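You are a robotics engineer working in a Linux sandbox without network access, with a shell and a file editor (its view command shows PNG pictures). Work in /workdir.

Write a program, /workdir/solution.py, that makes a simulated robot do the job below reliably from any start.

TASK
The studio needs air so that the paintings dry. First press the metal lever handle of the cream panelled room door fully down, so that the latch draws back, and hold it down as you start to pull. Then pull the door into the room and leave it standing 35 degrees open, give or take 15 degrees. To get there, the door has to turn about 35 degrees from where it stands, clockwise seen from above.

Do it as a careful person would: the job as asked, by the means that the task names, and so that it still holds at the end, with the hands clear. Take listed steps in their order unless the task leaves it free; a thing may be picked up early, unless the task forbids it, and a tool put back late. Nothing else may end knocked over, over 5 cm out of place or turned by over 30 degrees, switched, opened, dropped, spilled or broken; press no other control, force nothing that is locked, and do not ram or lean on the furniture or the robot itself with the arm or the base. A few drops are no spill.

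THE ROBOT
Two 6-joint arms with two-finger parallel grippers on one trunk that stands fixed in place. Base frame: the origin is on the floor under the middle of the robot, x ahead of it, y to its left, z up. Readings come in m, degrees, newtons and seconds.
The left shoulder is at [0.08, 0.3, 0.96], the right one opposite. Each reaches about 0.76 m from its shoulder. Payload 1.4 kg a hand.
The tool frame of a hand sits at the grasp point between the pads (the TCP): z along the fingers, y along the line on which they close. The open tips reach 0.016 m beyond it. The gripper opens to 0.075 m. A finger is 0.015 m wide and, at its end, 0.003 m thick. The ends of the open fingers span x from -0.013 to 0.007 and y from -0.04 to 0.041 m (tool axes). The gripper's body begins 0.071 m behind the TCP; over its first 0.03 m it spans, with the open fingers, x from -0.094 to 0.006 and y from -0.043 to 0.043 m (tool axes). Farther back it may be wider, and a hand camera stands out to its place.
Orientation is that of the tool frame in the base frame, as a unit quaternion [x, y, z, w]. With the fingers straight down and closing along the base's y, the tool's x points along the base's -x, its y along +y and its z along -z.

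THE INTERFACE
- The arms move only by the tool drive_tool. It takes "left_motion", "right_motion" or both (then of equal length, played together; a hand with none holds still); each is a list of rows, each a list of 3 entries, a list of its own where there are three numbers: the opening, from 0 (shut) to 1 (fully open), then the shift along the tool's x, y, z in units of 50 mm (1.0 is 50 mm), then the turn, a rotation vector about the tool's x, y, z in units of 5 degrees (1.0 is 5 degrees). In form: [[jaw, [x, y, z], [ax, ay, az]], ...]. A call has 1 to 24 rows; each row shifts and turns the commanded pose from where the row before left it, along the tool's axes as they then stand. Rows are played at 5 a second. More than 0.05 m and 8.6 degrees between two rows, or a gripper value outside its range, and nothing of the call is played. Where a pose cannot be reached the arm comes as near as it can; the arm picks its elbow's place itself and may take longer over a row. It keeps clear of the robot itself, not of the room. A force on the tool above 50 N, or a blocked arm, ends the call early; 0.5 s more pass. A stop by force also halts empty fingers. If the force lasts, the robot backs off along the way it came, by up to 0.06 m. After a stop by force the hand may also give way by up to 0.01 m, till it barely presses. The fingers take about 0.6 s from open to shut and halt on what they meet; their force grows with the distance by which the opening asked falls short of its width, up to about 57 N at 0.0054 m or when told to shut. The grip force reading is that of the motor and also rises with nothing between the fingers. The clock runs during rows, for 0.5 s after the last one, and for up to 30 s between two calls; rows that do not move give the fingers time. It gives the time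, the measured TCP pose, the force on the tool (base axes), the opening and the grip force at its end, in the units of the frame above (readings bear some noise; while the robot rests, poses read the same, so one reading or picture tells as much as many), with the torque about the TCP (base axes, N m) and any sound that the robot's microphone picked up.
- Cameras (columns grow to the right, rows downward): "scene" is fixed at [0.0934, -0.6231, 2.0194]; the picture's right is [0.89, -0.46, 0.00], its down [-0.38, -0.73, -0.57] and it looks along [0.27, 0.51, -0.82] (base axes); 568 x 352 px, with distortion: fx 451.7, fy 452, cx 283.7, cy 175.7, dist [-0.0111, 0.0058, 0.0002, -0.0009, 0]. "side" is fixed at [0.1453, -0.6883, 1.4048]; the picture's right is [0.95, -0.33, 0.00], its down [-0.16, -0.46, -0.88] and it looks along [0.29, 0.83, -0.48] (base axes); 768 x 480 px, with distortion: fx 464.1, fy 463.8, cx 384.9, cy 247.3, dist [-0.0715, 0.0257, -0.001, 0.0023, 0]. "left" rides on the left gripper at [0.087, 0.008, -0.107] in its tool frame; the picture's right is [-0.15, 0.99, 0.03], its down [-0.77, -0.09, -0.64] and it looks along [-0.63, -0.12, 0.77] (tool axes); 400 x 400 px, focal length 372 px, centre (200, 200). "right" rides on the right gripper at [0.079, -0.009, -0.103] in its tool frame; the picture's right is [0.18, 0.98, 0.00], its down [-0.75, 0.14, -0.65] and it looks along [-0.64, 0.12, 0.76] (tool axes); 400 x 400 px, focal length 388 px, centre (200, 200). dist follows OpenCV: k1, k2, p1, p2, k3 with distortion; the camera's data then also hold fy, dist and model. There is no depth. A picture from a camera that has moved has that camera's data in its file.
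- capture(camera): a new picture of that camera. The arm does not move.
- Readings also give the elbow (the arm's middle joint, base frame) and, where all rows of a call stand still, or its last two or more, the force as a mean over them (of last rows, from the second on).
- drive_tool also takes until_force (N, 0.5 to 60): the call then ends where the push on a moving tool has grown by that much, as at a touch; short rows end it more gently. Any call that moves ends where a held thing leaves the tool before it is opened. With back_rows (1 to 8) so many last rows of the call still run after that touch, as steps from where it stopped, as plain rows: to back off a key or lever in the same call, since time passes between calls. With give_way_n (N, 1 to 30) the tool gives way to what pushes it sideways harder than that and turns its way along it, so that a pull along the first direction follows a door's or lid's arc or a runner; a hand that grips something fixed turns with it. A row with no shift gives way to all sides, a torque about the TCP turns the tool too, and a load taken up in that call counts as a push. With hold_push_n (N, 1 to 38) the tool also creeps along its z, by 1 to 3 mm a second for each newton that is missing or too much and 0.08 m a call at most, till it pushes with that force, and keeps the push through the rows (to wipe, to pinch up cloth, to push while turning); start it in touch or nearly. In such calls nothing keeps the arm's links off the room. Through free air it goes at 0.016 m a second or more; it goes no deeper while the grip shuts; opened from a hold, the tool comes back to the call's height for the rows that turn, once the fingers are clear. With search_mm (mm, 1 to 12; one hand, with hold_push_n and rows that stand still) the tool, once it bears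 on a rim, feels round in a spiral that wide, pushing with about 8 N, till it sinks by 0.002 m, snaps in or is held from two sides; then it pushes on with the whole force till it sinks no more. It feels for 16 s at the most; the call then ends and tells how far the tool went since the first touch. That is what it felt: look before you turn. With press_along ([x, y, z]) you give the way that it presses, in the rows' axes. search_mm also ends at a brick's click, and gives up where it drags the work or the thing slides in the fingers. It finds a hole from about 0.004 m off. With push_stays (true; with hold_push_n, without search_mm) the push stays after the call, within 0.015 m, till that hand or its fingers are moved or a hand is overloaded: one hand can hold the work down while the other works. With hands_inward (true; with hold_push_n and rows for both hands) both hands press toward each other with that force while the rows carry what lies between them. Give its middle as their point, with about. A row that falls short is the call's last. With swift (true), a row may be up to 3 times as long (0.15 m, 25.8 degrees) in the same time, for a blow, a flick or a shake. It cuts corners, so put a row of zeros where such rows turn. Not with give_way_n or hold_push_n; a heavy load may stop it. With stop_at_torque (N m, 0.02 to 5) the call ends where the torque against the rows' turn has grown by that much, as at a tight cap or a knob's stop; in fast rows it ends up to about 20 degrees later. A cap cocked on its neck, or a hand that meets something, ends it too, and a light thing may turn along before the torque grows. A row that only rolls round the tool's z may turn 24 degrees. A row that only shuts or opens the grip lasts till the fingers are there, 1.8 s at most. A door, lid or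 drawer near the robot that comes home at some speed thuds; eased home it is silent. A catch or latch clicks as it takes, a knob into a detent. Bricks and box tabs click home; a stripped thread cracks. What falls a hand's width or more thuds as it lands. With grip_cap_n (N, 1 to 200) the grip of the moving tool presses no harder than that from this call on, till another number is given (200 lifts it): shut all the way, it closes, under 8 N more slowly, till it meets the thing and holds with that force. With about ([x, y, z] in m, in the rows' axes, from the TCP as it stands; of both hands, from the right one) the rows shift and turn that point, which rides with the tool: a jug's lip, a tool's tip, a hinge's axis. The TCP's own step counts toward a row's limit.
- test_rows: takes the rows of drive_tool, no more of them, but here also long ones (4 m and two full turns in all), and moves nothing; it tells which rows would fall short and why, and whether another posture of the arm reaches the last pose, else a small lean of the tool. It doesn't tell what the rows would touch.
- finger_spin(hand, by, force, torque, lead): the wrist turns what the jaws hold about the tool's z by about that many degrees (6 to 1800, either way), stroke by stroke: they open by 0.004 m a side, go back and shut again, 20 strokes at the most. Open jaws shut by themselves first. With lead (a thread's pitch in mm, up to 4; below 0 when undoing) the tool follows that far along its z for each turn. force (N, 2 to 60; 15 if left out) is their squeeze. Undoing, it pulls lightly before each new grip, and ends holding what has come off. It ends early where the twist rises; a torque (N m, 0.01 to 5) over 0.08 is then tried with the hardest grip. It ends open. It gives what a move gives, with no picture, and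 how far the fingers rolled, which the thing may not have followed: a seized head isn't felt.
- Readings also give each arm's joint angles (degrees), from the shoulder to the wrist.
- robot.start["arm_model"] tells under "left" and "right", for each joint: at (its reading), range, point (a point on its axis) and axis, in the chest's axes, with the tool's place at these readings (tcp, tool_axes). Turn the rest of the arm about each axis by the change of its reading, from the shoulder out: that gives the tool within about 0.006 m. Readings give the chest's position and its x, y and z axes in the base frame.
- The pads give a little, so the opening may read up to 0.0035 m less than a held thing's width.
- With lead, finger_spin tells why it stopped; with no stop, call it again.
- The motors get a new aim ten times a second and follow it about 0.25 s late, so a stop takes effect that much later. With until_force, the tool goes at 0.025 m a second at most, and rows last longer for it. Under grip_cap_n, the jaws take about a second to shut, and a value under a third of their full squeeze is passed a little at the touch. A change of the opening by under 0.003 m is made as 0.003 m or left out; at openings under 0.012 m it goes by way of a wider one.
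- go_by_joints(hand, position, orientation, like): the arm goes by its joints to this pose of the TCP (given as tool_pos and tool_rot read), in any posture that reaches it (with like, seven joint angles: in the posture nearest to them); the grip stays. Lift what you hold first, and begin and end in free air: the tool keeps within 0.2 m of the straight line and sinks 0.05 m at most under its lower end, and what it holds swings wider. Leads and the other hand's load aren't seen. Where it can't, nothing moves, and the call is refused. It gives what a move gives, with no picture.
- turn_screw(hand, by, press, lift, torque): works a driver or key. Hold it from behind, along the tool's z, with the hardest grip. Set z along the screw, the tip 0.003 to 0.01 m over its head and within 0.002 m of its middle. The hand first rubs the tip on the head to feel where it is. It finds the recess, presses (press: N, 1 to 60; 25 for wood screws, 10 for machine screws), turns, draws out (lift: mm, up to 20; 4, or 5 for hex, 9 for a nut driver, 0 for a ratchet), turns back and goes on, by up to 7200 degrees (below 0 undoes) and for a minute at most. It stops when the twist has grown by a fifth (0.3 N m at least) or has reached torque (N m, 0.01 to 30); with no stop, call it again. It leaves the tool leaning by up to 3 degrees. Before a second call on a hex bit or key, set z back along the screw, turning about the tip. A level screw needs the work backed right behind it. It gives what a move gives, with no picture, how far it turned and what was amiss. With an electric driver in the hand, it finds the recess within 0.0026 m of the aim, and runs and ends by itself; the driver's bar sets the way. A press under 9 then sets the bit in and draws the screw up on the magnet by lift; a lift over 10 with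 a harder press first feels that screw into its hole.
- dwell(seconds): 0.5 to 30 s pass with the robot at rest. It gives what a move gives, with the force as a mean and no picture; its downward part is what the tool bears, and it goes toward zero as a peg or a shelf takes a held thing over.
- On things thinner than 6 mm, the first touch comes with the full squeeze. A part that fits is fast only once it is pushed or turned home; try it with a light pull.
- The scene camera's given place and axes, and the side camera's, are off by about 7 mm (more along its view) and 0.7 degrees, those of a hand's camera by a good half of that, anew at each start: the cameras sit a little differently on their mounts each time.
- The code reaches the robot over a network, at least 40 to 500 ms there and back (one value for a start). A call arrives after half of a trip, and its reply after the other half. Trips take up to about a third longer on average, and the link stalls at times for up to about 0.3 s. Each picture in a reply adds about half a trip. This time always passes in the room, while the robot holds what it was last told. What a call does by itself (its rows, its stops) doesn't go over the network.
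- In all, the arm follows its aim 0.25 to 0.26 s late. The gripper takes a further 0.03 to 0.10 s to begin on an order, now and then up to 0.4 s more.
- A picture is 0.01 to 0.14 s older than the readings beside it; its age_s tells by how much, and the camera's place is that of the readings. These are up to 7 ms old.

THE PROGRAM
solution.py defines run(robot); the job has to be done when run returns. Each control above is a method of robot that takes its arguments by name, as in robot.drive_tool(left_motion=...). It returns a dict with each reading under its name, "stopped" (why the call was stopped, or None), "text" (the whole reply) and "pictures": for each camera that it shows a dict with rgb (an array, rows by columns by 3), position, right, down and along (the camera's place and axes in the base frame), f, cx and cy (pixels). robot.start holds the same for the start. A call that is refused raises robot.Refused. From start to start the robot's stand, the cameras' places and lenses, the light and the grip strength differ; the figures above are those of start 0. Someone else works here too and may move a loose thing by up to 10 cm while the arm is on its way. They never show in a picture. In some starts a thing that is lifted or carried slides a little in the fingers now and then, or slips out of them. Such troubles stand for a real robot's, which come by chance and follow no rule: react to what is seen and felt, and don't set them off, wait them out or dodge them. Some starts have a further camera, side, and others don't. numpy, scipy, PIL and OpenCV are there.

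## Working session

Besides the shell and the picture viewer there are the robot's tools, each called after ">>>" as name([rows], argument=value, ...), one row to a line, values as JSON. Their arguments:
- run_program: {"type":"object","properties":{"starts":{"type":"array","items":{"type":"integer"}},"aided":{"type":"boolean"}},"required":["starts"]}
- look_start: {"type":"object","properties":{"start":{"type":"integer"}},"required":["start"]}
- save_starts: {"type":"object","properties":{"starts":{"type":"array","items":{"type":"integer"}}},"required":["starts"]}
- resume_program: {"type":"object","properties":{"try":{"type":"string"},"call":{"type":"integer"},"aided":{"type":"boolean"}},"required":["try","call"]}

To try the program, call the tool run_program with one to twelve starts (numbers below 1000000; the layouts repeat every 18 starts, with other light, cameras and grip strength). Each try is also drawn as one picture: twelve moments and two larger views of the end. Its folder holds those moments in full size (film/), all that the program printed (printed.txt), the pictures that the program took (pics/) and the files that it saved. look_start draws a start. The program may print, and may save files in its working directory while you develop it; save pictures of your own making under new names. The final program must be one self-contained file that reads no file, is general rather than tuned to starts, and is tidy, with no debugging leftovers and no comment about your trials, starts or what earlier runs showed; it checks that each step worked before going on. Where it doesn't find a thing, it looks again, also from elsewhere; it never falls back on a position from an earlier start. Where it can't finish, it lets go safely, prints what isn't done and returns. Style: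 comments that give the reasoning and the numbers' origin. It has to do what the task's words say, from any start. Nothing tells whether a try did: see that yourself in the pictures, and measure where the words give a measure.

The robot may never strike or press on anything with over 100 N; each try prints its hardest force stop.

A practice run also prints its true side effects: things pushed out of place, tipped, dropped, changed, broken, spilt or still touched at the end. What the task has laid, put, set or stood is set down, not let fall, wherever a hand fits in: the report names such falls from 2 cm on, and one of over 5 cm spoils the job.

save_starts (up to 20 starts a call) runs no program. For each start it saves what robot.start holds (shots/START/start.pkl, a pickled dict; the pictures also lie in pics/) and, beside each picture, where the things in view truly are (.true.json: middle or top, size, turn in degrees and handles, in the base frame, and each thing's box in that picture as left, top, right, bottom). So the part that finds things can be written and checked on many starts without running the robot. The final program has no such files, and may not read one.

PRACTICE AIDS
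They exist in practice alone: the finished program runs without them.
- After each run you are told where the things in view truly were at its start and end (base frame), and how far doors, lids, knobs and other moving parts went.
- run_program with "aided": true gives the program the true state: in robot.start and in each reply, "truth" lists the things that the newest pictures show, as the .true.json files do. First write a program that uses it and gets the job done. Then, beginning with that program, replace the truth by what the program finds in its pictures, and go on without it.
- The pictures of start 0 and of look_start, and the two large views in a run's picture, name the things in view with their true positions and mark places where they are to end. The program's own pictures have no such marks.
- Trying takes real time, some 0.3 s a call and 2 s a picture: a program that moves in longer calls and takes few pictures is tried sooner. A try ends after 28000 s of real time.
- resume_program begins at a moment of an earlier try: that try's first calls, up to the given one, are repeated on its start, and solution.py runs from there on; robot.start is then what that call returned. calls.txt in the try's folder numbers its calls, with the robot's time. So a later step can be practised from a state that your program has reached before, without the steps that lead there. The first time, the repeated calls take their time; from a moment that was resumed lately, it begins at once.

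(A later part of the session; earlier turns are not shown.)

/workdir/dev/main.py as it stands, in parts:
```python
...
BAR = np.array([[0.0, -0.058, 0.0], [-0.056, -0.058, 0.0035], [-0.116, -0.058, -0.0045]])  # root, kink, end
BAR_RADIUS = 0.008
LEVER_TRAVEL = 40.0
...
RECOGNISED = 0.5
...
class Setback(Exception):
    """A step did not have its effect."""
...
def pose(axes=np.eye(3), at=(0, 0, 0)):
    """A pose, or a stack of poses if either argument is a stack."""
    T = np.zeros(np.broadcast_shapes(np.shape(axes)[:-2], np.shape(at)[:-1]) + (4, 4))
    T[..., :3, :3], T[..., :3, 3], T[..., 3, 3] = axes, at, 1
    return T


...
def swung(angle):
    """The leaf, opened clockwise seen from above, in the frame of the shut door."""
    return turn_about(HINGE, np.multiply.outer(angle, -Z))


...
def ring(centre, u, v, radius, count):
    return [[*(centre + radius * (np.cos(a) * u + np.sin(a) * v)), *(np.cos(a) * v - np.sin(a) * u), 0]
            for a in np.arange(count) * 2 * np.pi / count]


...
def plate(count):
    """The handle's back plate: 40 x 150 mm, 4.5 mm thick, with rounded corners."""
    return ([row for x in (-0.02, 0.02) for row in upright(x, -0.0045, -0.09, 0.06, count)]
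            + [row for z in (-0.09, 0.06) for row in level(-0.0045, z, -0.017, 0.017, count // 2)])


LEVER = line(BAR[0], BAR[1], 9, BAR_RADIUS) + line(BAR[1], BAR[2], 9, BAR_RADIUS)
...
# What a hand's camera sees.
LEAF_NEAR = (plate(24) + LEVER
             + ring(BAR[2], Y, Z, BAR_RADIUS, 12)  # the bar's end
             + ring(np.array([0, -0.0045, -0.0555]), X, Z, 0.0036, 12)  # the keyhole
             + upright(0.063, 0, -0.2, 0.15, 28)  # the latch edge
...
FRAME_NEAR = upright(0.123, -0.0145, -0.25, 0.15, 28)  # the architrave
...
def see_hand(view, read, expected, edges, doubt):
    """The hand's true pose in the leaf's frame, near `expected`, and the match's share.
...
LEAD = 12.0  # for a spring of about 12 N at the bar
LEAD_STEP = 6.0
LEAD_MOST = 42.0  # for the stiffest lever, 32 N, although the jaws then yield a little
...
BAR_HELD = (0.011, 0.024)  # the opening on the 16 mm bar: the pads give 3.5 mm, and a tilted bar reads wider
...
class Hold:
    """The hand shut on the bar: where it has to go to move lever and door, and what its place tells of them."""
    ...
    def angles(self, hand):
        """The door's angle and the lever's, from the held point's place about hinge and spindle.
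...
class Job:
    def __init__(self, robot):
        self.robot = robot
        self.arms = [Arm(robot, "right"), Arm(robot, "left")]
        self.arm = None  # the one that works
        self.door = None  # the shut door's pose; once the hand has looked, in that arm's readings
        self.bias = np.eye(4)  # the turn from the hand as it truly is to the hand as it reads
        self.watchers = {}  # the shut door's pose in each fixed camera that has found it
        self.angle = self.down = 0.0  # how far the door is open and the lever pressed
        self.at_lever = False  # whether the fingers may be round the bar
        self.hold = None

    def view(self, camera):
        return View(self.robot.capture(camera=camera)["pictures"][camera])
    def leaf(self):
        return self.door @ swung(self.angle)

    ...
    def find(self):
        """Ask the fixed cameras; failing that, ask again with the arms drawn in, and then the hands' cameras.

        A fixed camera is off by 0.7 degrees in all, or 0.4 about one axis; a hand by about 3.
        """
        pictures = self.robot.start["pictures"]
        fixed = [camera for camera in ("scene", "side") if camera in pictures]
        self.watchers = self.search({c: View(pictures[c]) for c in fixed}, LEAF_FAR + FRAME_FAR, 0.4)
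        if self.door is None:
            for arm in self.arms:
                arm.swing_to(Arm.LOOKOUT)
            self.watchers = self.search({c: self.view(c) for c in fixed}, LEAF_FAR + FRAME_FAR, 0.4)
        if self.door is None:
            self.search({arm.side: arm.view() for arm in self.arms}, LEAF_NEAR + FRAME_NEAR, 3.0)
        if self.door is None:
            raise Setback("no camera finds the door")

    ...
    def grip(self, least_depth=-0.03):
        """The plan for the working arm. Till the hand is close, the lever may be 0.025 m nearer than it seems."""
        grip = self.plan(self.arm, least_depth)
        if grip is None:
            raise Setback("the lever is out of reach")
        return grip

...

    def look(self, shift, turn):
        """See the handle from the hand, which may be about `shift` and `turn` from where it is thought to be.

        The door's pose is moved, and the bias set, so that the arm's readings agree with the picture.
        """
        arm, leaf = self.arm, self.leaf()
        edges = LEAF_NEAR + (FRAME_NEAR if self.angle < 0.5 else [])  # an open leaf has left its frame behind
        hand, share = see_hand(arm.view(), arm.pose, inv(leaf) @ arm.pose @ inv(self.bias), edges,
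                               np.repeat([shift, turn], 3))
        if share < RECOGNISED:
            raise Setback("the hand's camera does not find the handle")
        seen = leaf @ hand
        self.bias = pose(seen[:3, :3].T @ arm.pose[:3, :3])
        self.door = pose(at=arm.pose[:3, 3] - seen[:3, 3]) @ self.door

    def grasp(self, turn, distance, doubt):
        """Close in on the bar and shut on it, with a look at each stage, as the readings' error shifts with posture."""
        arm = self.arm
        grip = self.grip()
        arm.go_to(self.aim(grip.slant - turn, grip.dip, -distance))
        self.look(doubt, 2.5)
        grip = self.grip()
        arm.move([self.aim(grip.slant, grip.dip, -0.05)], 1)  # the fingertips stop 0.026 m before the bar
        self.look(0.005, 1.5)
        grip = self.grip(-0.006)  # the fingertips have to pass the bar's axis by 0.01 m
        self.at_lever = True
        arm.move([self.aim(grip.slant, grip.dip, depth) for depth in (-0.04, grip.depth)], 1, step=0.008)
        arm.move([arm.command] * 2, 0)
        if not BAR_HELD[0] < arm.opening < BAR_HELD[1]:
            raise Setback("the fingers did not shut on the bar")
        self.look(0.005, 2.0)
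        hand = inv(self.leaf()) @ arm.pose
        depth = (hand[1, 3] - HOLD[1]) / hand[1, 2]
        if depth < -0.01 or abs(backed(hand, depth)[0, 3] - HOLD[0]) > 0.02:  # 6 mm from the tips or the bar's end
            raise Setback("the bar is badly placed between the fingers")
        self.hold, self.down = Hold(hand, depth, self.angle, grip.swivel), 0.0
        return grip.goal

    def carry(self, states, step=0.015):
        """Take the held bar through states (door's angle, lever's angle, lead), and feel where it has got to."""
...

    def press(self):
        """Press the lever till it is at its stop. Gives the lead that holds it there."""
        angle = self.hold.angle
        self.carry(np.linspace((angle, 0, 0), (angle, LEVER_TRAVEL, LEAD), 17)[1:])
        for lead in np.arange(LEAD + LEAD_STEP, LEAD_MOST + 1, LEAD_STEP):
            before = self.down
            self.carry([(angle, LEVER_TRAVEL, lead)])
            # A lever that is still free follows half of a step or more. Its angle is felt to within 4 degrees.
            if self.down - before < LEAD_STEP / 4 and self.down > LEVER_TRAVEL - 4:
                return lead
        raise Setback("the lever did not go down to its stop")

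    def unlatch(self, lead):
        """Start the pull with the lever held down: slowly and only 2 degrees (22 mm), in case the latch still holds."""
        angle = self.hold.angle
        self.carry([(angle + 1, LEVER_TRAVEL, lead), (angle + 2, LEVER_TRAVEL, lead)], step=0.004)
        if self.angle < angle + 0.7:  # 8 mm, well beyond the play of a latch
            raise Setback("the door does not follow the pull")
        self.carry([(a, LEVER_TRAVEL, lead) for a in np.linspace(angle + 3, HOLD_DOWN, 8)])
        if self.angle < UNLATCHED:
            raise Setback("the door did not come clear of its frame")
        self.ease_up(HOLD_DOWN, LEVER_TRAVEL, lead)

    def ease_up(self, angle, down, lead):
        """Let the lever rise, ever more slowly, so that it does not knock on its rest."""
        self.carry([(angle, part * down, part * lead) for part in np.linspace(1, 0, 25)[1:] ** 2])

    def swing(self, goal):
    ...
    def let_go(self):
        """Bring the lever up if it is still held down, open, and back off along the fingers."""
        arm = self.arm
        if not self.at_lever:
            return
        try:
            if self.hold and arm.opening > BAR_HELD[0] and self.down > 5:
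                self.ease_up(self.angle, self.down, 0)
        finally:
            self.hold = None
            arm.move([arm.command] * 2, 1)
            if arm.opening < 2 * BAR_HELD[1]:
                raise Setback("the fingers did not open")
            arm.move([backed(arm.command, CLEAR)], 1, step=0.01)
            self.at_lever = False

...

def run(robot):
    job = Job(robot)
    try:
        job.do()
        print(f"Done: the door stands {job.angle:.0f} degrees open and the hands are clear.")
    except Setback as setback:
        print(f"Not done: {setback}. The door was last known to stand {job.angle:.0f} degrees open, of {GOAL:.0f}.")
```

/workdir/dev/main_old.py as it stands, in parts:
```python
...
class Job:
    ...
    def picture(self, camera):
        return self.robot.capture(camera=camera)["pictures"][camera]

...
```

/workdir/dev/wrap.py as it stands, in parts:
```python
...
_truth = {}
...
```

>>> run_program(starts=[1,7,3,16], aided=true)

```text
start 1: the program ran to its end; ended at 63 s after 19 calls; force stops 0; side effects: none; picture: runs/007_start1/film.png
truly, at the start (base frame, m): door lever middle [0.828, 0.073, 1.014], turned to -0.0 degrees (shut 0.0, open 40.0); door middle [0.632, 0.286, 0.992], turned to 0.0 degrees (shut 0.0, open 100.0)
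truly, at the end (base frame, m): door lever middle [0.479, -0.111, 1.014], turned to -0.0 degrees (shut 0.0, open 40.0); door middle [0.434, 0.174, 0.992], turned to 33.7 degrees (shut 0.0, open 100.0)
truly, parts that move: door lever turns from 0 (shut) to 40 (open) degrees: -0 at the start, -0 to 40 on the way, -0 at the end; door turns from 0 (shut) to 100 (open) degrees: 0 at the start, 0 to 33.8 on the way, 33.7 at the end
  find: share 0.72 [ 854.2   23.2 1018.5] [-47.6]
  find: share 0.65 [ 838.9   38.3 1015.6] [-47.1]
  plan right [20.0, 3.0, -0.003, 0.8, 35.0] 1.3s
  plan right [20.0, 3.0, -0.003, 0.8, 35.0] 1.2s
  see: tcp [ -71.1 -140.9   -4.3] vs expected [-15.3 -13.1  20.4] [ 3.2 -2.6  1.9] share 0.77
  plan right [20.0, 6.0, 0.015, 0.8, 35.0] 0.0s
  see: tcp [-104.6 -108.9  -19.2] vs expected [-0.  -4.6 -3.1] [ 0.4  0.6 -1.6] share 0.7
  plan right [20.0, 3.0, 0.015, 0.8, 35.0] 0.0s
  see: tcp [-83.6 -51.7  -0. ] vs expected [-5.7 -5.4 -5. ] [ 1.1 -0.5  0.4] share 0.74
  state [ 0. 40. 12.] felt lever 38.9 door 0.0 true [40.0, 0.0] o 0.016
  state [ 0. 40. 18.] felt lever 39.7 door 0.1 true [40.0, 0.0] o 0.0179
  state [ 2. 40. 18.] felt lever 44.1 door 2.0 true [40.0, 1.2] o 0.018
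  state [10. 40. 18.] felt lever 45.5 door 9.7 true [40.0, 8.8] o 0.0189
  ! ['ease_up'] heard: thud
  state [10.  0.  0.] felt lever 4.7 door 10.0 true [-0.0, 9.1] o 0.0155
  state [35.  0.  0.] felt lever 5.2 door 34.6 true [0.0, 33.8] o 0.0155
  state [34.6  0.   0. ] felt lever 7.1 door 34.5 true [1.6, 33.7] o 0.0155
  swing: 33.6 share 0.71
Done: the door stands 34 degrees open and the hands are clear.

start 7: the program ran to its end; ended at 57 s after 18 calls; force stops 0; side effects: none; picture: runs/007_start7/film.png
truly, at the start (base frame, m): door lever middle [0.837, -0.035, 1.023], turned to -0.0 degrees (shut 0.0, open 40.0); door middle [0.816, 0.253, 1.002], turned to 0.0 degrees (shut 0.0, open 100.0)
truly, at the end (base frame, m): door lever middle [0.441, 0.043, 1.023], turned to -0.0 degrees (shut 0.0, open 40.0); door middle [0.586, 0.292, 1.002], turned to 34.5 degrees (shut 0.0, open 100.0)
truly, parts that move: door lever turns from 0 (shut) to 40 (open) degrees: -0 at the start, -0 to 40 on the way, -0 at the end; door turns from 0 (shut) to 100 (open) degrees: 0 at the start, 0 to 34.5 on the way, 34.5 at the end
  find: share 0.73 [ 828.3  -68.2 1021.7] [-85.4]
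  find: share 0.69 [ 825.6  -77.1 1017.9] [-85.8]
  plan left [30.0, 6.0, 0.007, 0.4, 35.0] 0.7s
  plan left [30.0, 6.0, 0.007, 0.4, 35.0] 0.6s
  see: tcp [-117.7 -154.1    9.7] vs expected [ 9.  -0.1  1.4] [-0.9  0.9 -1.8] share 0.7
  plan left [30.0, 6.0, 0.005, 0.4, 35.0] 0.7s
  see: tcp [-112.5 -104.2    9.3] vs expected [-1.6 -1.4  0.7] [-0.2 -0.  -0. ] share 0.67
  plan left [30.0, 6.0, 0.007, 0.4, 35.0] 0.6s
  see: tcp [-85.5 -51.1   0.1] vs expected [0.8 0.4 1.2] [ 0.6 -0.1  0.3] share 0.77
  state [ 0. 40. 12.] felt lever 39.8 door 0.0 true [39.5, 0.0] o 0.0161
  state [ 0. 40. 18.] felt lever 40.2 door 0.1 true [40.0, 0.2] o 0.0178
  state [ 2. 40. 18.] felt lever 40.9 door 2.0 true [40.0, 2.0] o 0.018
  state [10. 40. 18.] felt lever 42.2 door 9.9 true [40.0, 9.9] o 0.0181
  state [10.  0.  0.] felt lever 0.7 door 10.0 true [-0.0, 9.9] o 0.0156
  state [35.  0.  0.] felt lever 1.4 door 34.8 true [-0.0, 34.5] o 0.0158
  swing: 34.4 share 0.73
Done: the door stands 34 degrees open and the hands are clear.

start 3: the program ran to its end; ended at 53 s after 18 calls; force stops 0; side effects: none; picture: runs/007_start3/film.png
truly, at the start (base frame, m): door lever middle [0.793, 0.007, 1.027], turned to -0.0 degrees (shut 0.0, open 40.0); door middle [0.602, 0.224, 1.006], turned to 0.0 degrees (shut 0.0, open 100.0)
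truly, at the end (base frame, m): door lever middle [0.428, -0.171, 1.027], turned to -0.0 degrees (shut 0.0, open 40.0); door middle [0.394, 0.116, 1.006], turned to 34.7 degrees (shut 0.0, open 100.0)
truly, parts that move: door lever turns from 0 (shut) to 40 (open) degrees: -0 at the start, -0 to 40 on the way, -0 at the end; door turns from 0 (shut) to 100 (open) degrees: 0 at the start, 0 to 34.7 on the way, 34.7 at the end
  find: share 0.70 [ 804.3  -34.6 1037.1] [-48.6]
  find: share 0.66 [ 800.7  -29.7 1020.7] [-48.1]
  plan right [15.0, 6.0, 0.015, 0.6, 35.0] 0.0s
  plan right [15.0, 6.0, 0.015, 0.6, 35.0] 0.0s
  see: tcp [ -86.3 -165.7   33. ] vs expected [ 3.8 22.3 -8.6] [-1.2  0.4 -3.1] share 0.67
  plan right [15.0, 6.0, 0.015, 0.6, 35.0] 0.0s
  see: tcp [-101.3 -110.8    1.8] vs expected [-2.1 -3.3 -1.4] [-1.5  1.1  0.2] share 0.63
  plan right [15.0, 6.0, 0.015, 0.6, 35.0] 0.0s
  see: tcp [-86. -45.   1.] vs expected [0.9 0.1 1.1] [0.4 0.1 0.5] share 0.71
  state [ 0. 40. 12.] felt lever 40.4 door 0.1 true [39.7, 0.3] o 0.0151
  state [ 0. 40. 18.] felt lever 41.1 door 0.0 true [40.0, 0.2] o 0.0162
  state [ 2. 40. 18.] felt lever 41.0 door 1.7 true [40.0, 1.9] o 0.0164
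  state [10. 40. 18.] felt lever 42.9 door 9.6 true [40.0, 9.6] o 0.0166
  ! ['ease_up'] heard: thud
  state [10.  0.  0.] felt lever 1.3 door 9.8 true [-0.0, 9.8] o 0.0147
  state [35.  0.  0.] felt lever 1.7 door 34.8 true [-0.0, 34.7] o 0.0145
  swing: 34.8 share 0.73
Done: the door stands 35 degrees open and the hands are clear.

start 16: the program ran to its end; ended at 57 s after 18 calls; force stops 0; side effects: none; picture: runs/007_start16/film.png
truly, at the start (base frame, m): door lever middle [0.818, 0.091, 1.029], turned to -0.0 degrees (shut 0.0, open 40.0); door middle [0.615, 0.296, 1.007], turned to 0.0 degrees (shut 0.0, open 100.0)
truly, at the end (base frame, m): door lever middle [0.469, -0.108, 1.029], turned to -0.0 degrees (shut 0.0, open 40.0); door middle [0.417, 0.176, 1.007], turned to 34.3 degrees (shut 0.0, open 100.0)
truly, parts that move: door lever turns from 0 (shut) to 40 (open) degrees: -0 at the start, -0 to 40 on the way, -0 at the end; door turns from 0 (shut) to 100 (open) degrees: 0 at the start, 0 to 34.3 on the way, 34.3 at the end
  find: share 0.68 [ 842.6   45.  1019.1] [-46.3]
  find: share 0.63 [ 830.2   51.3 1023.6] [-45.2]
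  plan right [20.0, 3.0, -0.001, 0.8, 35.0] 1.1s
  plan right [20.0, 3.0, -0.001, 0.8, 35.0] 1.0s
  see: tcp [ -76.9 -156.1   -5.3] vs expected [ -8.8 -12.    4.9] [ 0.6 -0.1  4. ] share 0.71
  plan right [25.0, 3.0, 0.005, 1.0, 35.0] 0.7s
  see: tcp [-105.6 -103.2   10.9] vs expected [-2.7 -1.2  4. ] [-0.3  0.5 -0.3] share 0.71
  plan right [25.0, 3.0, 0.009, 1.0, 35.0] 0.5s
  see: tcp [-88.4 -48.7  -2.9] vs expected [ 1.8 -0.6  1.4] [0.4 0.3 0. ] share 0.75
  state [ 0. 40. 12.] felt lever 40.5 door -0.0 true [39.3, 0.2] o 0.0159
  state [ 0. 40. 18.] felt lever 41.3 door -0.1 true [40.0, 0.1] o 0.0165
  state [ 2. 40. 18.] felt lever 41.5 door 1.9 true [40.0, 2.0] o 0.0167
  state [10. 40. 18.] felt lever 44.0 door 9.8 true [40.0, 9.8] o 0.0175
  ! ['ease_up'] heard: thud
  state [10.  0.  0.] felt lever 1.2 door 9.9 true [-0.0, 9.9] o 0.0158
  state [35.  0.  0.] felt lever 2.0 door 34.4 true [-0.0, 34.3] o 0.0158
  swing: 34.2 share 0.76
Done: the door stands 34 degrees open and the hands are clear.
```

```bash
cd /workdir && python - <<'E'
s=open('dev/main.py').read()
def rep(a,b):
    global s
    assert s.count(a)==1,(s.count(a),a)
    s=s.replace(a,b)
rep('''LEAF_NEAR = (plate(24) + LEVER
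             + ring(BAR[2], Y, Z, BAR_RADIUS, 12)  # the bar's end
''','''LEVER_NEAR = LEVER + ring(BAR[2], Y, Z, BAR_RADIUS, 12)  # with the bar's end
LEAF_NEAR = (plate(24)
''')
rep("LEAF_NEAR + FRAME_NEAR, 3.0)","LEVER_NEAR + LEAF_NEAR + FRAME_NEAR, 3.0)")
a=s.index("    def look(self, shift, turn):");b=s.index("    def grasp(")
s=s[:a]+'''    def see(self, edges, shift, turn):
        """The hand's true pose in the leaf's frame; it may be about `shift` and `turn` from where it reads."""
        arm = self.arm
        if self.angle < 1:  # the frame is of use only while the leaf is in it
            edges = edges + FRAME_NEAR
        hand, share = see_hand(arm.view(), arm.pose, inv(self.leaf()) @ arm.pose @ inv(self.bias), edges,
                               np.repeat([shift, turn], 3))
        if share < RECOGNISED:
            raise Setback("the hand's camera does not find the handle")
        return hand

    def look(self, shift, turn):
        """Move the door's pose, and set the bias, so that the arm's readings agree with the hand's picture."""
        seen = self.leaf() @ self.see(LEVER_NEAR + LEAF_NEAR, shift, turn)
        self.bias = pose(seen[:3, :3].T @ self.arm.pose[:3, :3])
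        self.door = pose(at=self.arm.pose[:3, 3] - seen[:3, 3]) @ self.door

'''+s[b:]
rep('''        self.hold, self.down = Hold(hand, depth, self.angle, grip.swivel), 0.0
''','''        self.hold = Hold(hand, depth, self.angle, grip.swivel)
''')
rep('''        self.hold = None

    def view(self, camera):''','''        self.pressing = False  # whether they hold it down
        self.hold = None

    def view(self, camera):''')
a=s.index("    def press(self):");b=s.index("    def unlatch(")
s=s[:a]+'''    def press(self):
        """Press the lever till it yields no more and is seen to be down. Gives the lead that holds it there."""
        angle = self.hold.angle
        self.pressing = True
        self.carry(np.linspace((angle, 0, 0), (angle, LEVER_TRAVEL, LEAD), 17)[1:])
        for lead in np.arange(LEAD + LEAD_STEP, LEAD_MOST + 1, LEAD_STEP):
            before = self.down
            self.carry([(angle, LEVER_TRAVEL, lead)])
            if self.down - before < LEAD_STEP / 4:  # a lever that is still free follows about half of a step
                # Friction can stall the arm too, and play shifts the readings. The picture is good to 3 mm, or 2 degrees.
                _, down = self.hold.angles(swung(self.angle) @ self.see(LEAF_NEAR, 0.005, 2.5) @ self.bias)
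                if down > LEVER_TRAVEL - 2:
                    return lead
        raise Setback("the lever did not go down to its stop")

'''+s[b:]
rep('''np.linspace(1, 0, 25)[1:] ** 2])
''','''np.linspace(1, 0, 49)[1:] ** 2])
        self.pressing = False
''')
rep('''            if self.hold and arm.opening > BAR_HELD[0] and self.down > 5:''','''            if self.pressing and arm.opening > BAR_HELD[0]:''')
rep('''            self.hold = None
            arm.move''','''            self.pressing = False
            arm.move''')
open('dev/main.py','w').write(s)
w=open('dev/wrap.py').read()
w=w.replace("def run(robot):","""_angles = Hold.angles
def _angles2(self, h):
    o = _angles(self, h)
    if _sys._getframe(1).f_code.co_name == 'press': print('  SEEN lever %.1f' % o[1], 'true', list(_truth.values()))
    return o
Hold.angles = _angles2
def run(robot):""")
open('dev/wrap.py','w').write(w)
E
cat dev/main.py dev/wrap.py > solution.py
```

```text
(no output)
```

>>> run_program(starts=[18,20,22,23,24,26,27,28,30,31,33,35], aided=true)

```text
start 18: the program ran to its end; ended at 62 s after 20 calls; force stops 0; side effects: none; picture: runs/008_start18/film.png
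truly, at the start (base frame, m): door lever middle [0.805, 0.114, 1.024], turned to -0.0 degrees (shut 0.0, open 40.0); door middle [0.594, 0.311, 1.002], turned to 0.0 degrees (shut 0.0, open 100.0)
truly, at the end (base frame, m): door lever middle [0.46, -0.099, 1.024], turned to -0.0 degrees (shut 0.0, open 40.0); door middle [0.398, 0.183, 1.002], turned to 34.6 degrees (shut 0.0, open 100.0)
truly, parts that move: door lever turns from 0 (shut) to 40 (open) degrees: -0 at the start, -0 to 40 on the way, -0 at the end; door turns from 0 (shut) to 100 (open) degrees: 0 at the start, 0 to 34.6 on the way, 34.6 at the end
  find: share 0.77 [ 821.1   69.9 1026.7] [-43.]
  find: share 0.69 [ 820.8   78.9 1018.5] [-43.]
  plan right [25.0, 3.0, 0.009, 0.8, 35.0] 0.5s
  plan right [25.0, 3.0, 0.009, 0.8, 35.0] 0.6s
  see: tcp [-103.8 -167.2   11.3] vs expected [ 6.   5.3 -8.2] [-0.6 -1.5  0.2] share 0.7
  plan right [25.0, 3.0, -0.001, 0.8, 35.0] 1.3s
  see: tcp [-111.4 -104.9    7.5] vs expected [ 1.8 -0.1 -0.2] [-0.5  0.2  0.3] share 0.71
  plan right [25.0, 3.0, -0.001, 0.8, 35.0] 1.2s
  see: tcp [-89.3 -58.8  -4.7] vs expected [-1.7 -5.7  2.4] [0.4 1.3 0.3] share 0.69
  state [ 0. 40. 12.] felt lever 38.5 door -0.1 true [38.2, 0.1] o 0.0165
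  state [ 0. 40. 18.] felt lever 39.6 door -0.1 true [40.0, 0.2] o 0.0173
  see: tcp [-64.1 -53.1 -60.6] vs expected [-2.  -2.5  7.7] [ 2.2 -2.6  0.5] share 0.72
  SEEN lever 40.9 true [40.0, 0.2]
  state [ 2. 40. 18.] felt lever 41.8 door 1.9 true [40.0, 2.2] o 0.0174
  state [10. 40. 18.] felt lever 43.8 door 9.7 true [40.0, 9.9] o 0.0178
  state [10.  0.  0.] felt lever 4.2 door 10.0 true [-0.0, 10.1] o 0.0158
  state [35.  0.  0.] felt lever 5.4 door 34.8 true [-0.0, 34.6] o 0.0158
  swing: 34.8 share 0.76
Done: the door stands 35 degrees open and the hands are clear.

start 20: the program ran to its end; ended at 66 s after 20 calls; force stops 0; side effects: none; picture: runs/008_start20/film.png
truly, at the start (base frame, m): door lever middle [0.788, 0.085, 1.021], turned to -0.0 degrees (shut 0.0, open 40.0); door middle [0.577, 0.282, 0.999], turned to 0.0 degrees (shut 0.0, open 100.0)
truly, at the end (base frame, m): door lever middle [0.442, -0.128, 1.021], turned to -0.0 degrees (shut 0.0, open 40.0); door middle [0.381, 0.154, 0.999], turned to 34.7 degrees (shut 0.0, open 100.0)
truly, parts that move: door lever turns from 0 (shut) to 40 (open) degrees: -0 at the start, -0 to 40 on the way, -0 at the end; door turns from 0 (shut) to 100 (open) degrees: 0 at the start, 0 to 34.7 on the way, 34.7 at the end
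  find: share 0.76 [ 806.6   39.  1031.5] [-43.4]
  find: share 0.37 [ 790.3   41.9 1023.7] [-42.2]
  plan right [15.0, 6.0, 0.015, 0.6, 35.0] 0.0s
  plan right [15.0, 6.0, 0.015, 0.6, 35.0] 0.0s
  see: tcp [ -72.9 -155.9   13.1] vs expected [-6.5  1.4  3.5] [ 1.1 -1.5 -0.5] share 0.74
  plan right [15.0, 6.0, 0.015, 0.6, 35.0] 0.0s
  see: tcp [-101.4 -107.     4.3] vs expected [-0.6 -1.4  0.3] [ 0.3  0.4 -0.6] share 0.7
  plan right [15.0, 6.0, 0.015, 0.6, 35.0] 0.0s
  see: tcp [-84.4 -45.   -2.8] vs expected [ 0.4 -0.5  0.8] [0.2 0.  0. ] share 0.79
  state [ 0. 40. 12.] felt lever 39.9 door 0.0 true [40.0, 0.1] o 0.0149
  state [ 0. 40. 18.] felt lever 40.5 door -0.0 true [40.0, 0.1] o 0.0158
  see: tcp [-59.  -39.2 -54.9] vs expected [-4.9 -1.1  7.8] [1.  0.1 0.2] share 0.79
  SEEN lever 40.8 true [40.0, 0.1]
  state [ 2. 40. 18.] felt lever 40.6 door 1.8 true [40.0, 1.9] o 0.0162
  state [10. 40. 18.] felt lever 42.5 door 9.6 true [40.0, 9.7] o 0.0168
  state [10.  0.  0.] felt lever 1.1 door 9.8 true [-0.0, 9.9] o 0.0147
  state [35.  0.  0.] felt lever 1.1 door 34.7 true [-0.0, 34.7] o 0.0147
  swing: 34.7 share 0.75
Done: the door stands 35 degrees open and the hands are clear.

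start 22: the program ran to its end; ended at 59 s after 20 calls; force stops 0; side effects: none; picture: runs/008_start22/film.png
truly, at the start (base frame, m): door lever middle [0.77, 0.086, 1.015], turned to -0.0 degrees (shut 0.0, open 40.0); door middle [0.574, 0.298, 0.993], turned to 0.0 degrees (shut 0.0, open 100.0)
truly, at the end (base frame, m): door lever middle [0.416, -0.101, 1.015], turned to -0.0 degrees (shut 0.0, open 40.0); door middle [0.373, 0.185, 0.993], turned to 34.2 degrees (shut 0.0, open 100.0)
truly, parts that move: door lever turns from 0 (shut) to 40 (open) degrees: -0 at the start, -0 to 40 on the way, -0 at the end; door turns from 0 (shut) to 100 (open) degrees: 0 at the start, 0 to 34.2 on the way, 34.2 at the end
  find: share 0.71 [ 786.3   36.1 1027.7] [-47.1]
  find: share 0.68 [ 780.2   45.1 1017.2] [-47.3]
  plan right [15.0, 6.0, 0.015, 0.8, 35.0] 0.0s
  plan right [15.0, 6.0, 0.015, 0.8, 35.0] 0.0s
  see: tcp [ -76.5 -161.6   23.4] vs expected [-4.9 11.5 -3.3] [ 0.1 -0.5  0.9] share 0.76
  plan right [15.0, 6.0, 0.015, 0.8, 35.0] 0.0s
  see: tcp [ -98.6 -108.1    4.3] vs expected [-2.9 -2.   1.4] [-0.3  0.9 -0.3] share 0.71
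  plan right [15.0, 6.0, 0.015, 0.8, 35.0] 0.0s
  see: tcp [-83.4 -45.3  -1.7] vs expected [-1.  -0.5  0.4] [0.5 1.2 0.2] share 0.75
  state [ 0. 40. 12.] felt lever 39.4 door -0.1 true [40.0, 0.0] o 0.0155
  state [ 0. 40. 18.] felt lever 40.2 door -0.1 true [40.0, 0.0] o 0.0174
  see: tcp [-60.2 -38.9 -53.8] vs expected [-2.3 -0.6  7.6] [ 0.8 -1.6  0.2] share 0.77
  SEEN lever 40.5 true [40.0, 0.0]
  state [ 2. 40. 18.] felt lever 40.3 door 1.5 true [40.0, 1.7] o 0.0177
  state [10. 40. 18.] felt lever 41.4 door 9.4 true [40.0, 9.3] o 0.0181
  state [10.  0.  0.] felt lever 1.7 door 9.8 true [1.2, 9.8] o 0.0151
  state [35.  0.  0.] felt lever 0.8 door 34.5 true [0.4, 34.2] o 0.0153
  swing: 34.2 share 0.69
Done: the door stands 34 degrees open and the hands are clear.

start 23: the program ran to its end; ended at 54 s after 20 calls; force stops 0; side effects: none; picture: runs/008_start23/film.png
truly, at the start (base frame, m): door lever middle [0.759, 0.084, 1.03], turned to -0.0 degrees (shut 0.0, open 40.0); door middle [0.537, 0.268, 1.008], turned to 0.0 degrees (shut 0.0, open 100.0)
truly, at the end (base frame, m): door lever middle [0.425, -0.15, 1.03], turned to -0.0 degrees (shut 0.0, open 40.0); door middle [0.348, 0.128, 1.008], turned to 34.8 degrees (shut 0.0, open 100.0)
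truly, parts that move: door lever turns from 0 (shut) to 40 (open) degrees: -0 at the start, -0 to 40 on the way, -0 at the end; door turns from 0 (shut) to 100 (open) degrees: 0 at the start, 0 to 34.8 on the way, 34.8 at the end
  find: share 0.65 [ 766.1   44.2 1037.2] [-38.8]
  plan right [15.0, 6.0, 0.015, 0.4, 35.0] 0.0s
  plan right [15.0, 6.0, 0.015, 0.4, 35.0] 0.0s
  see: tcp [ -82.1 -166.6   10.4] vs expected [ 2.9 -0.7 -7.8] [ 0.9  0.6 -2.3] share 0.78
  plan right [15.0, 6.0, 0.015, 0.4, 35.0] 0.0s
  see: tcp [-103.2 -109.4    6.6] vs expected [ 0.4 -1.7 -0.7] [ 0.3  0.7 -0.8] share 0.73
  plan right [15.0, 6.0, 0.015, 0.4, 35.0] 0.0s
  see: tcp [-82.9 -46.2  -1.6] vs expected [-0.5 -0.7 -0.2] [ 0.4  1.6 -0.2] share 0.76
  state [ 0. 40. 12.] felt lever 40.4 door 0.0 true [40.0, -0.0] o 0.0146
  state [ 0. 40. 18.] felt lever 41.0 door 0.0 true [40.0, -0.0] o 0.0155
  see: tcp [-62.7 -43.6 -54.8] vs expected [-2.9  1.2  3.2] [-0.8 -0.9  1.2] share 0.78
  SEEN lever 40.1 true [40.0, -0.0]
  state [ 2. 40. 18.] felt lever 40.8 door 1.7 true [40.0, 1.7] o 0.016
  state [10. 40. 18.] felt lever 42.2 door 9.6 true [40.0, 9.5] o 0.0162
  state [10.  0.  0.] felt lever 1.2 door 9.9 true [0.8, 9.8] o 0.0142
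  state [35.  0.  0.] felt lever 0.7 door 34.8 true [0.0, 34.8] o 0.0142
  swing: 34.9 share 0.75
Done: the door stands 35 degrees open and the hands are clear.

start 24: the program ran to its end; ended at 58 s after 20 calls; force stops 0; side effects: none; picture: runs/008_start24/film.png
truly, at the start (base frame, m): door lever middle [0.769, 0.055, 1.011], turned to -0.0 degrees (shut 0.0, open 40.0); door middle [0.573, 0.267, 0.989], turned to 0.0 degrees (shut 0.0, open 100.0)
truly, at the end (base frame, m): door lever middle [0.479, -0.116, 1.011], turned to -0.0 degrees (shut 0.0, open 40.0); door middle [0.409, 0.164, 0.989], turned to 28.6 degrees (shut 0.0, open 100.0)
truly, parts that move: door lever turns from 0 (shut) to 40 (open) degrees: -0 at the start, -0 to 40 on the way, -0 at the end; door turns from 0 (shut) to 100 (open) degrees: 0 at the start, 0 to 28.6 on the way, 28.6 at the end
  find: share 0.72 [ 786.6    4.6 1017.6] [-47.5]
  find: share 0.65 [ 787.3   10.2 1009.1] [-47.5]
  plan right [15.0, 6.0, 0.015, 0.8, 35.0] 0.0s
  plan right [15.0, 6.0, 0.015, 0.8, 35.0] 0.0s
  see: tcp [ -64.9 -146.5    5.1] vs expected [-14.1  -7.2  12.6] [ 3.8 -0.4  0.5] share 0.75
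  plan right [15.0, 6.0, 0.015, 0.6, 32.0] 0.0s
  see: tcp [ -98.8 -105.    -9.7] vs expected [-1.5 -5.8  2.7] [ 0.6  0.6 -2.1] share 0.67
  plan right [15.0, 6.0, 0.015, 0.6, 29.0] 0.1s
  see: tcp [-81.9 -45.    1.4] vs expected [-2.4 -0.2  1.7] [ 0.3  0.6 -0.3] share 0.73
  state [ 0. 40. 12.] felt lever 40.2 door 0.1 true [40.0, 0.0] o 0.0161
  state [ 0. 40. 18.] felt lever 40.6 door 0.1 true [40.0, 0.0] o 0.0182
  see: tcp [-61.5 -39.2 -51.1] vs expected [-2.3  0.1  6.9] [-0.3  1.4  0.2] share 0.76
  SEEN lever 40.3 true [40.0, 0.0]
  state [ 2. 40. 18.] felt lever 40.4 door 1.7 true [40.0, 1.6] o 0.0185
  state [10. 40. 18.] felt lever 40.9 door 9.6 true [40.0, 9.5] o 0.0192
  state [10.  0.  0.] felt lever 2.0 door 9.9 true [1.9, 9.8] o 0.0154
  state [29.  0.  0.] felt lever 2.1 door 28.7 true [2.6, 28.6] o 0.0154
  ! ['let_go'] heard: thud
  swing: 28.6 share 0.70
Done: the door stands 29 degrees open and the hands are clear.

start 26: the program ran to its end; ended at 66 s after 20 calls; force stops 0; side effects: none; picture: runs/008_start26/film.png
truly, at the start (base frame, m): door lever middle [0.8, 0.121, 1.024], turned to -0.0 degrees (shut 0.0, open 40.0); door middle [0.58, 0.308, 1.002], turned to 0.0 degrees (shut 0.0, open 100.0)
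truly, at the end (base frame, m): door lever middle [0.476, -0.105, 1.024], turned to -0.0 degrees (shut 0.0, open 40.0); door middle [0.396, 0.173, 1.002], turned to 33.8 degrees (shut 0.0, open 100.0)
truly, parts that move: door lever turns from 0 (shut) to 40 (open) degrees: -0 at the start, -0 to 40 on the way, -0 at the end; door turns from 0 (shut) to 100 (open) degrees: 0 at the start, 0 to 33.8 on the way, 33.8 at the end
  find: share 0.73 [ 821.3   70.2 1028.6] [-40.8]
  find: share 0.69 [ 819.2   78.2 1020.9] [-39.7]
  plan right [25.0, 3.0, 0.009, 0.8, 35.0] 0.5s
  plan right [25.0, 3.0, 0.009, 0.8, 35.0] 0.5s
  see: tcp [ -83.3 -163.7   -3.2] vs expected [-11.9 -10.8  -2. ] [ 1.7  2.  -3.1] share 0.71
  plan right [25.0, 6.0, 0.011, 0.8, 35.0] 0.3s
  see: tcp [-108.7 -101.5    7.1] vs expected [ 1.  -2.1  5. ] [ 0.2 -0.1 -1.4] share 0.69
  plan right [20.0, 3.0, 0.015, 0.6, 35.0] 0.0s
  see: tcp [-90.3 -46.2  -0.8] vs expected [ 5.2 -1.4 -3. ] [0.7 0.5 0.5] share 0.72
  state [ 0. 40. 12.] felt lever 39.2 door 0.0 true [40.0, 0.1] o 0.0156
  state [ 0. 40. 18.] felt lever 38.9 door 0.1 true [40.0, 0.1] o 0.0168
  see: tcp [-66.9 -41.9 -57.6] vs expected [-4.2 -3.4  6.7] [-1.1 -0.3  0.1] share 0.71
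  SEEN lever 40.4 true [40.0, 0.1]
  state [ 2. 40. 18.] felt lever 39.1 door 1.8 true [40.0, 1.6] o 0.0168
  state [10. 40. 18.] felt lever 40.9 door 9.7 true [40.0, 9.2] o 0.0175
  state [10.  0.  0.] felt lever 2.7 door 9.9 true [1.0, 9.5] o 0.0154
  state [35.  0.  0.] felt lever 3.3 door 34.6 true [0.1, 33.8] o 0.0154
  swing: 33.6 share 0.70
Done: the door stands 34 degrees open and the hands are clear.

start 27: the program ran to its end; ended at 61 s after 21 calls; force stops 0; side effects: none; picture: runs/008_start27/film.png
truly, at the start (base frame, m): door lever middle [0.76, 0.08, 1.013], turned to -0.0 degrees (shut 0.0, open 40.0); door middle [0.544, 0.271, 0.991], turned to 0.0 degrees (shut 0.0, open 100.0)
truly, at the end (base frame, m): door lever middle [0.423, -0.141, 1.013], turned to -0.0 degrees (shut 0.0, open 40.0); door middle [0.353, 0.139, 0.991], turned to 34.5 degrees (shut 0.0, open 100.0)
truly, parts that move: door lever turns from 0 (shut) to 40 (open) degrees: -0 at the start, -0 to 40 on the way, -0 at the end; door turns from 0 (shut) to 100 (open) degrees: 0 at the start, 0 to 34.5 on the way, 34.5 at the end
  find: share 0.69 [ 777.2   18.2 1023.2] [-40.7]
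  find: share 0.27 [ 773.6   36.  1014.3] [-41.8]
  plan right [15.0, 6.0, 0.015, 1.0, 35.0] 0.0s
  plan right [15.0, 6.0, 0.015, 1.0, 35.0] 0.0s
  see: tcp [ -61.7 -176.2   21.7] vs expected [-17.7   7.  -19.2] [0.9 0.2 5.4] share 0.69
  plan right [15.0, 6.0, 0.015, 0.6, 35.0] 0.0s
  see: tcp [-102.2 -108.7    7.7] vs expected [-0.5 -2.6 -0.1] [ 0.7  1.4 -0.8] share 0.68
  plan right [15.0, 6.0, 0.015, 0.6, 35.0] 0.0s
  see: tcp [-84.5 -47.8   0.6] vs expected [-0.7 -2.6 -1.7] [-0.3  1.2 -0.3] share 0.74
  state [ 0. 40. 12.] felt lever 39.7 door 0.1 true [40.0, 0.0] o 0.0149
  state [ 0. 40. 18.] felt lever 39.9 door 0.0 true [40.0, -0.0] o 0.0156
  see: tcp [-61.7 -40.6 -51.2] vs expected [-0.1  0.5  7.5] [ 0.3 -0.6  0.8] share 0.77
  SEEN lever 39.7 true [40.0, -0.0]
  state [ 2. 40. 18.] felt lever 40.0 door 1.8 true [40.0, 1.7] o 0.0159
  state [10. 40. 18.] felt lever 41.3 door 9.5 true [40.0, 9.3] o 0.0161
  state [10.  0.  0.] felt lever 0.5 door 9.8 true [-0.0, 9.7] o 0.0146
  state [35.  0.  0.] felt lever 0.4 door 34.8 true [-0.0, 34.5] o 0.0149
  swing: 34.7 share 0.42
  see: tcp [ -76.1 -143.7   18.3] vs expected [-5.5  4.5 -7.5] [-0.8 -0.3 -0.1] share 0.66
Done: the door stands 35 degrees open and the hands are clear.

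start 28: the program ran to its end; ended at 61 s after 20 calls; force stops 0; side effects: none; picture: runs/008_start28/film.png
truly, at the start (base frame, m): door lever middle [0.812, -0.056, 1.029], turned to -0.0 degrees (shut 0.0, open 40.0); door middle [0.828, 0.232, 1.007], turned to 0.0 degrees (shut 0.0, open 100.0)
truly, at the end (base frame, m): door lever middle [0.432, 0.069, 1.029], turned to -0.0 degrees (shut 0.0, open 40.0); door middle [0.607, 0.298, 1.007], turned to 34.1 degrees (shut 0.0, open 100.0)
truly, parts that move: door lever turns from 0 (shut) to 40 (open) degrees: -0 at the start, -0 to 40 on the way, -0 at the end; door turns from 0 (shut) to 100 (open) degrees: 0 at the start, 0 to 34.1 on the way, 34.1 at the end
  find: share 0.78 [ 785.4 -102.3 1021.6] [-93.6]
  find: share 0.55 [ 765.1  -82.8 1029.5] [-93.3]
  plan left [15.0, 6.0, 0.015, 0.4, 35.0] 0.0s
  plan left [15.0, 6.0, 0.015, 0.4, 35.0] 0.0s
  see: tcp [ -78.  -165.3    1.4] vs expected [ -0.7 -12.8  -6.5] [-0.   0.2  1.4] share 0.7
  plan left [20.0, 6.0, 0.015, 0.4, 35.0] 0.0s
  see: tcp [-106.4 -103.3  -13.7] vs expected [ 1.2 -3.6  1.4] [ 0.5  0.6 -1. ] share 0.7
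  plan left [20.0, 6.0, 0.015, 0.4, 35.0] 0.0s
  see: tcp [-81.5 -42.1  -0.3] vs expected [-0.8  1.2  2.7] [ 0.9 -0.2  0.5] share 0.75
  state [ 0. 40. 12.] felt lever 38.5 door 0.1 true [40.0, -0.0] o 0.0156
  state [ 0. 40. 18.] felt lever 38.7 door 0.1 true [40.0, -0.0] o 0.0171
  see: tcp [-60.5 -40.  -52.2] vs expected [ 0.3 -2.9  2.7] [-0.5  0.7  0.5] share 0.76
  SEEN lever 40.7 true [40.0, -0.0]
  state [ 2. 40. 18.] felt lever 38.6 door 1.9 true [40.0, 1.8] o 0.0171
  state [10. 40. 18.] felt lever 40.2 door 9.6 true [40.0, 9.4] o 0.0171
  state [10.  0.  0.] felt lever 0.6 door 9.9 true [-0.0, 9.7] o 0.0148
  state [35.  0.  0.] felt lever 1.6 door 34.7 true [-0.0, 34.1] o 0.0148
  swing: 34.0 share 0.78
Done: the door stands 34 degrees open and the hands are clear.

start 30: the program ran to its end; ended at 62 s after 20 calls; force stops 0; side effects: none; picture: runs/008_start30/film.png
truly, at the start (base frame, m): door lever middle [0.779, 0.116, 1.011], turned to -0.0 degrees (shut 0.0, open 40.0); door middle [0.571, 0.315, 0.99], turned to 0.0 degrees (shut 0.0, open 100.0)
truly, at the end (base frame, m): door lever middle [0.437, -0.092, 1.011], turned to -0.0 degrees (shut 0.0, open 40.0); door middle [0.376, 0.19, 0.99], turned to 34.2 degrees (shut 0.0, open 100.0)
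truly, parts that move: door lever turns from 0 (shut) to 40 (open) degrees: -0 at the start, -0 to 40 on the way, -0 at the end; door turns from 0 (shut) to 100 (open) degrees: 0 at the start, 0 to 34.2 on the way, 34.2 at the end
  find: share 0.73 [ 790.8   70.4 1024.4] [-43.7]
  find: share 0.68 [ 788.6   80.1 1014.7] [-42.9]
  plan right [15.0, 6.0, 0.015, 0.6, 35.0] 0.0s
  plan right [15.0, 6.0, 0.015, 0.6, 35.0] 0.0s
  see: tcp [ -87.6 -174.1   30.6] vs expected [  5.9  17.8 -16.3] [-1.7 -0.  -1.4] share 0.75
  plan right [15.0, 3.0, 0.015, 0.6, 35.0] 0.0s
  see: tcp [-102.  -108.     5.4] vs expected [-0.3  0.3  0.6] [-0.4  0.6  0.5] share 0.71
  plan right [15.0, 3.0, 0.015, 0.6, 35.0] 0.0s
  see: tcp [-83.3 -41.4   0. ] vs expected [-4.1 -6.9  4.5] [ 0.7 -0.3  0.5] share 0.77
  state [ 0. 40. 12.] felt lever 42.6 door 0.1 true [39.9, 0.4] o 0.0149
  state [ 0. 40. 18.] felt lever 43.2 door 0.1 true [40.0, 0.4] o 0.0158
  see: tcp [-61.1 -39.3 -53.8] vs expected [-2.1  3.3  2.5] [-0.3 -1.   0.4] share 0.74
  SEEN lever 41.0 true [40.0, 0.4]
  state [ 2. 40. 18.] felt lever 45.0 door 1.9 true [40.0, 2.2] o 0.0161
  state [10. 40. 18.] felt lever 46.3 door 9.6 true [40.0, 9.8] o 0.0161
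  state [10.  0.  0.] felt lever 5.3 door 9.9 true [-0.0, 10.0] o 0.0143
  state [35.  0.  0.] felt lever 5.9 door 34.5 true [-0.0, 34.2] o 0.0146
  swing: 34.1 share 0.73
Done: the door stands 34 degrees open and the hands are clear.

start 31: the program ran to its end; ended at 64 s after 20 calls; force stops 0; side effects: none; picture: runs/008_start31/film.png
truly, at the start (base frame, m): door lever middle [0.807, 0.081, 1.026], turned to -0.0 degrees (shut 0.0, open 40.0); door middle [0.604, 0.286, 1.004], turned to 0.0 degrees (shut 0.0, open 100.0)
truly, at the end (base frame, m): door lever middle [0.453, -0.118, 1.026], turned to -0.0 degrees (shut 0.0, open 40.0); door middle [0.403, 0.166, 1.004], turned to 34.7 degrees (shut 0.0, open 100.0)
truly, parts that move: door lever turns from 0 (shut) to 40 (open) degrees: -0 at the start, -0 to 40 on the way, -0 at the end; door turns from 0 (shut) to 100 (open) degrees: 0 at the start, 0 to 34.7 on the way, 34.7 at the end
  find: share 0.75 [ 816.4   39.4 1033.2] [-45.1]
  find: share 0.65 [ 825.3   44.6 1023.9] [-45.4]
  plan right [15.0, 6.0, 0.015, 0.6, 35.0] 0.0s
  plan right [15.0, 6.0, 0.015, 0.6, 35.0] 0.0s
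  see: tcp [ -77.1 -161.3   10.5] vs expected [-2.  -0.4 -1.8] [ 0.8 -0.1 -1.6] share 0.74
  plan right [15.0, 6.0, 0.015, 0.6, 35.0] 0.0s
  see: tcp [-102.2 -110.     3.7] vs expected [-0.6 -0.9 -0.9] [ 0.4  0.8 -0.6] share 0.69
  plan right [15.0, 6.0, 0.015, 0.6, 35.0] 0.0s
  see: tcp [-81.9 -44.9  -0.6] vs expected [-0.9 -0.7  0.6] [0.8 0.5 0.2] share 0.77
  state [ 0. 40. 12.] felt lever 41.8 door 0.1 true [40.0, -0.0] o 0.015
  state [ 0. 40. 18.] felt lever 42.4 door 0.0 true [40.0, -0.0] o 0.0161
  see: tcp [-60.1 -40.  -53.4] vs expected [-3.5  1.9  5.7] [-0.3 -0.5 -0.1] share 0.75
  SEEN lever 41.0 true [40.0, -0.0]
  state [ 2. 40. 18.] felt lever 42.2 door 1.8 true [40.0, 1.7] o 0.0163
  state [10. 40. 18.] felt lever 43.6 door 9.6 true [40.0, 9.5] o 0.0167
  ! ['ease_up'] heard: thud
  state [10.  0.  0.] felt lever 1.1 door 9.8 true [-0.0, 9.8] o 0.0145
  state [35.  0.  0.] felt lever 1.6 door 34.6 true [-0.0, 34.7] o 0.0145
  swing: 34.7 share 0.70
Done: the door stands 35 degrees open and the hands are clear.

start 33: the program ran to its end; ended at 61 s after 20 calls; force stops 0; side effects: none; picture: runs/008_start33/film.png
truly, at the start (base frame, m): door lever middle [0.757, 0.119, 1.011], turned to -0.0 degrees (shut 0.0, open 40.0); door middle [0.545, 0.315, 0.99], turned to 0.0 degrees (shut 0.0, open 100.0)
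truly, at the end (base frame, m): door lever middle [0.417, -0.094, 1.011], turned to -0.0 degrees (shut 0.0, open 40.0); door middle [0.352, 0.187, 0.99], turned to 34.2 degrees (shut 0.0, open 100.0)
truly, parts that move: door lever turns from 0 (shut) to 40 (open) degrees: -0 at the start, -0 to 40 on the way, -0 at the end; door turns from 0 (shut) to 100 (open) degrees: 0 at the start, 0 to 34.2 on the way, 34.2 at the end
  find: share 0.56 [ 759.5   74.4 1009.5] [-43.1]
  find: share 0.68 [ 769.    68.1 1012.3] [-42.9]
  plan right [15.0, 6.0, 0.015, 0.8, 35.0] 0.0s
  plan right [15.0, 6.0, 0.015, 0.8, 35.0] 0.0s
  see: tcp [ -79.1 -179.    20.4] vs expected [ -0.2   7.1 -20.3] [-1.9  0.2 -1.7] share 0.75
  plan right [15.0, 6.0, 0.015, 0.8, 35.0] 0.0s
  see: tcp [-102.6 -107.4   12. ] vs expected [-1.1  1.4  0.8] [-0.2  1.   0.8] share 0.68
  plan right [15.0, 6.0, 0.015, 0.8, 35.0] 0.0s
  see: tcp [-84.6 -43.4   2.4] vs expected [-0.4 -0.3  1.2] [0.7 0.4 0.4] share 0.74
  state [ 0. 40. 12.] felt lever 41.1 door 0.1 true [40.0, 0.2] o 0.0147
  state [ 0. 40. 18.] felt lever 41.5 door 0.0 true [40.0, 0.2] o 0.0157
  see: tcp [-63.4 -36.5 -51.2] vs expected [-1.3  2.8  7.1] [ 1.  -3.   0.7] share 0.76
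  SEEN lever 39.7 true [40.0, 0.2]
  state [ 2. 40. 18.] felt lever 41.6 door 1.7 true [40.0, 1.8] o 0.0159
  state [10. 40. 18.] felt lever 43.2 door 9.4 true [40.0, 9.4] o 0.0161
  state [10.  0.  0.] felt lever 1.2 door 9.8 true [-0.0, 9.7] o 0.0144
  state [35.  0.  0.] felt lever 2.0 door 34.3 true [-0.0, 34.2] o 0.0144
  swing: 33.8 share 0.62
Done: the door stands 34 degrees open and the hands are clear.

start 35: the program ran to its end; ended at 54 s after 20 calls; force stops 0; side effects: none; picture: runs/008_start35/film.png
truly, at the start (base frame, m): door lever middle [0.791, 0.128, 1.017], turned to -0.0 degrees (shut 0.0, open 40.0); door middle [0.576, 0.32, 0.995], turned to 0.0 degrees (shut 0.0, open 100.0)
truly, at the end (base frame, m): door lever middle [0.457, -0.091, 1.017], turned to -0.0 degrees (shut 0.0, open 40.0); door middle [0.387, 0.189, 0.995], turned to 34.1 degrees (shut 0.0, open 100.0)
truly, parts that move: door lever turns from 0 (shut) to 40 (open) degrees: -0 at the start, -0 to 40 on the way, -0 at the end; door turns from 0 (shut) to 100 (open) degrees: 0 at the start, 0 to 34.1 on the way, 34.1 at the end
  find: share 0.69 [ 794.7   87.6 1012.9] [-41.5]
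  plan right [15.0, 6.0, 0.015, 0.6, 35.0] 0.0s
  plan right [15.0, 6.0, 0.015, 0.6, 35.0] 0.0s
  see: tcp [ -92.5 -171.7    4.7] vs expected [ 15.9  -7.3 -10. ] [ 1.3 -0.3 -1.4] share 0.72
  plan right [25.0, 6.0, 0.009, 0.8, 35.0] 0.5s
  see: tcp [-112.1 -103.8    5.2] vs expected [ 3.7 -3.3  0.5] [-0.8  0.5 -1.4] share 0.72
  plan right [20.0, 3.0, 0.009, 0.6, 35.0] 0.5s
  see: tcp [-90.1 -49.6  -0.1] vs expected [ 2.6 -0.8  0.3] [1.  0.9 0.4] share 0.74
  state [ 0. 40. 12.] felt lever 37.6 door -0.0 true [40.0, -0.0] o 0.015
  state [ 0. 40. 18.] felt lever 37.9 door -0.0 true [40.0, -0.0] o 0.0156
  see: tcp [-68.7 -48.5 -58.7] vs expected [-1.9 -4.9  2.6] [0.1 0.4 1.2] share 0.76
  SEEN lever 40.5 true [40.0, -0.0]
  state [ 2. 40. 18.] felt lever 37.6 door 1.8 true [40.0, 1.7] o 0.016
  state [10. 40. 18.] felt lever 39.4 door 9.7 true [40.0, 9.6] o 0.0163
  state [10.  0.  0.] felt lever 1.6 door 10.0 true [0.3, 9.7] o 0.015
  state [35.  0.  0.] felt lever 2.5 door 34.7 true [-0.0, 34.1] o 0.015
  swing: 34.1 share 0.76
Done: the door stands 34 degrees open and the hands are clear.
```

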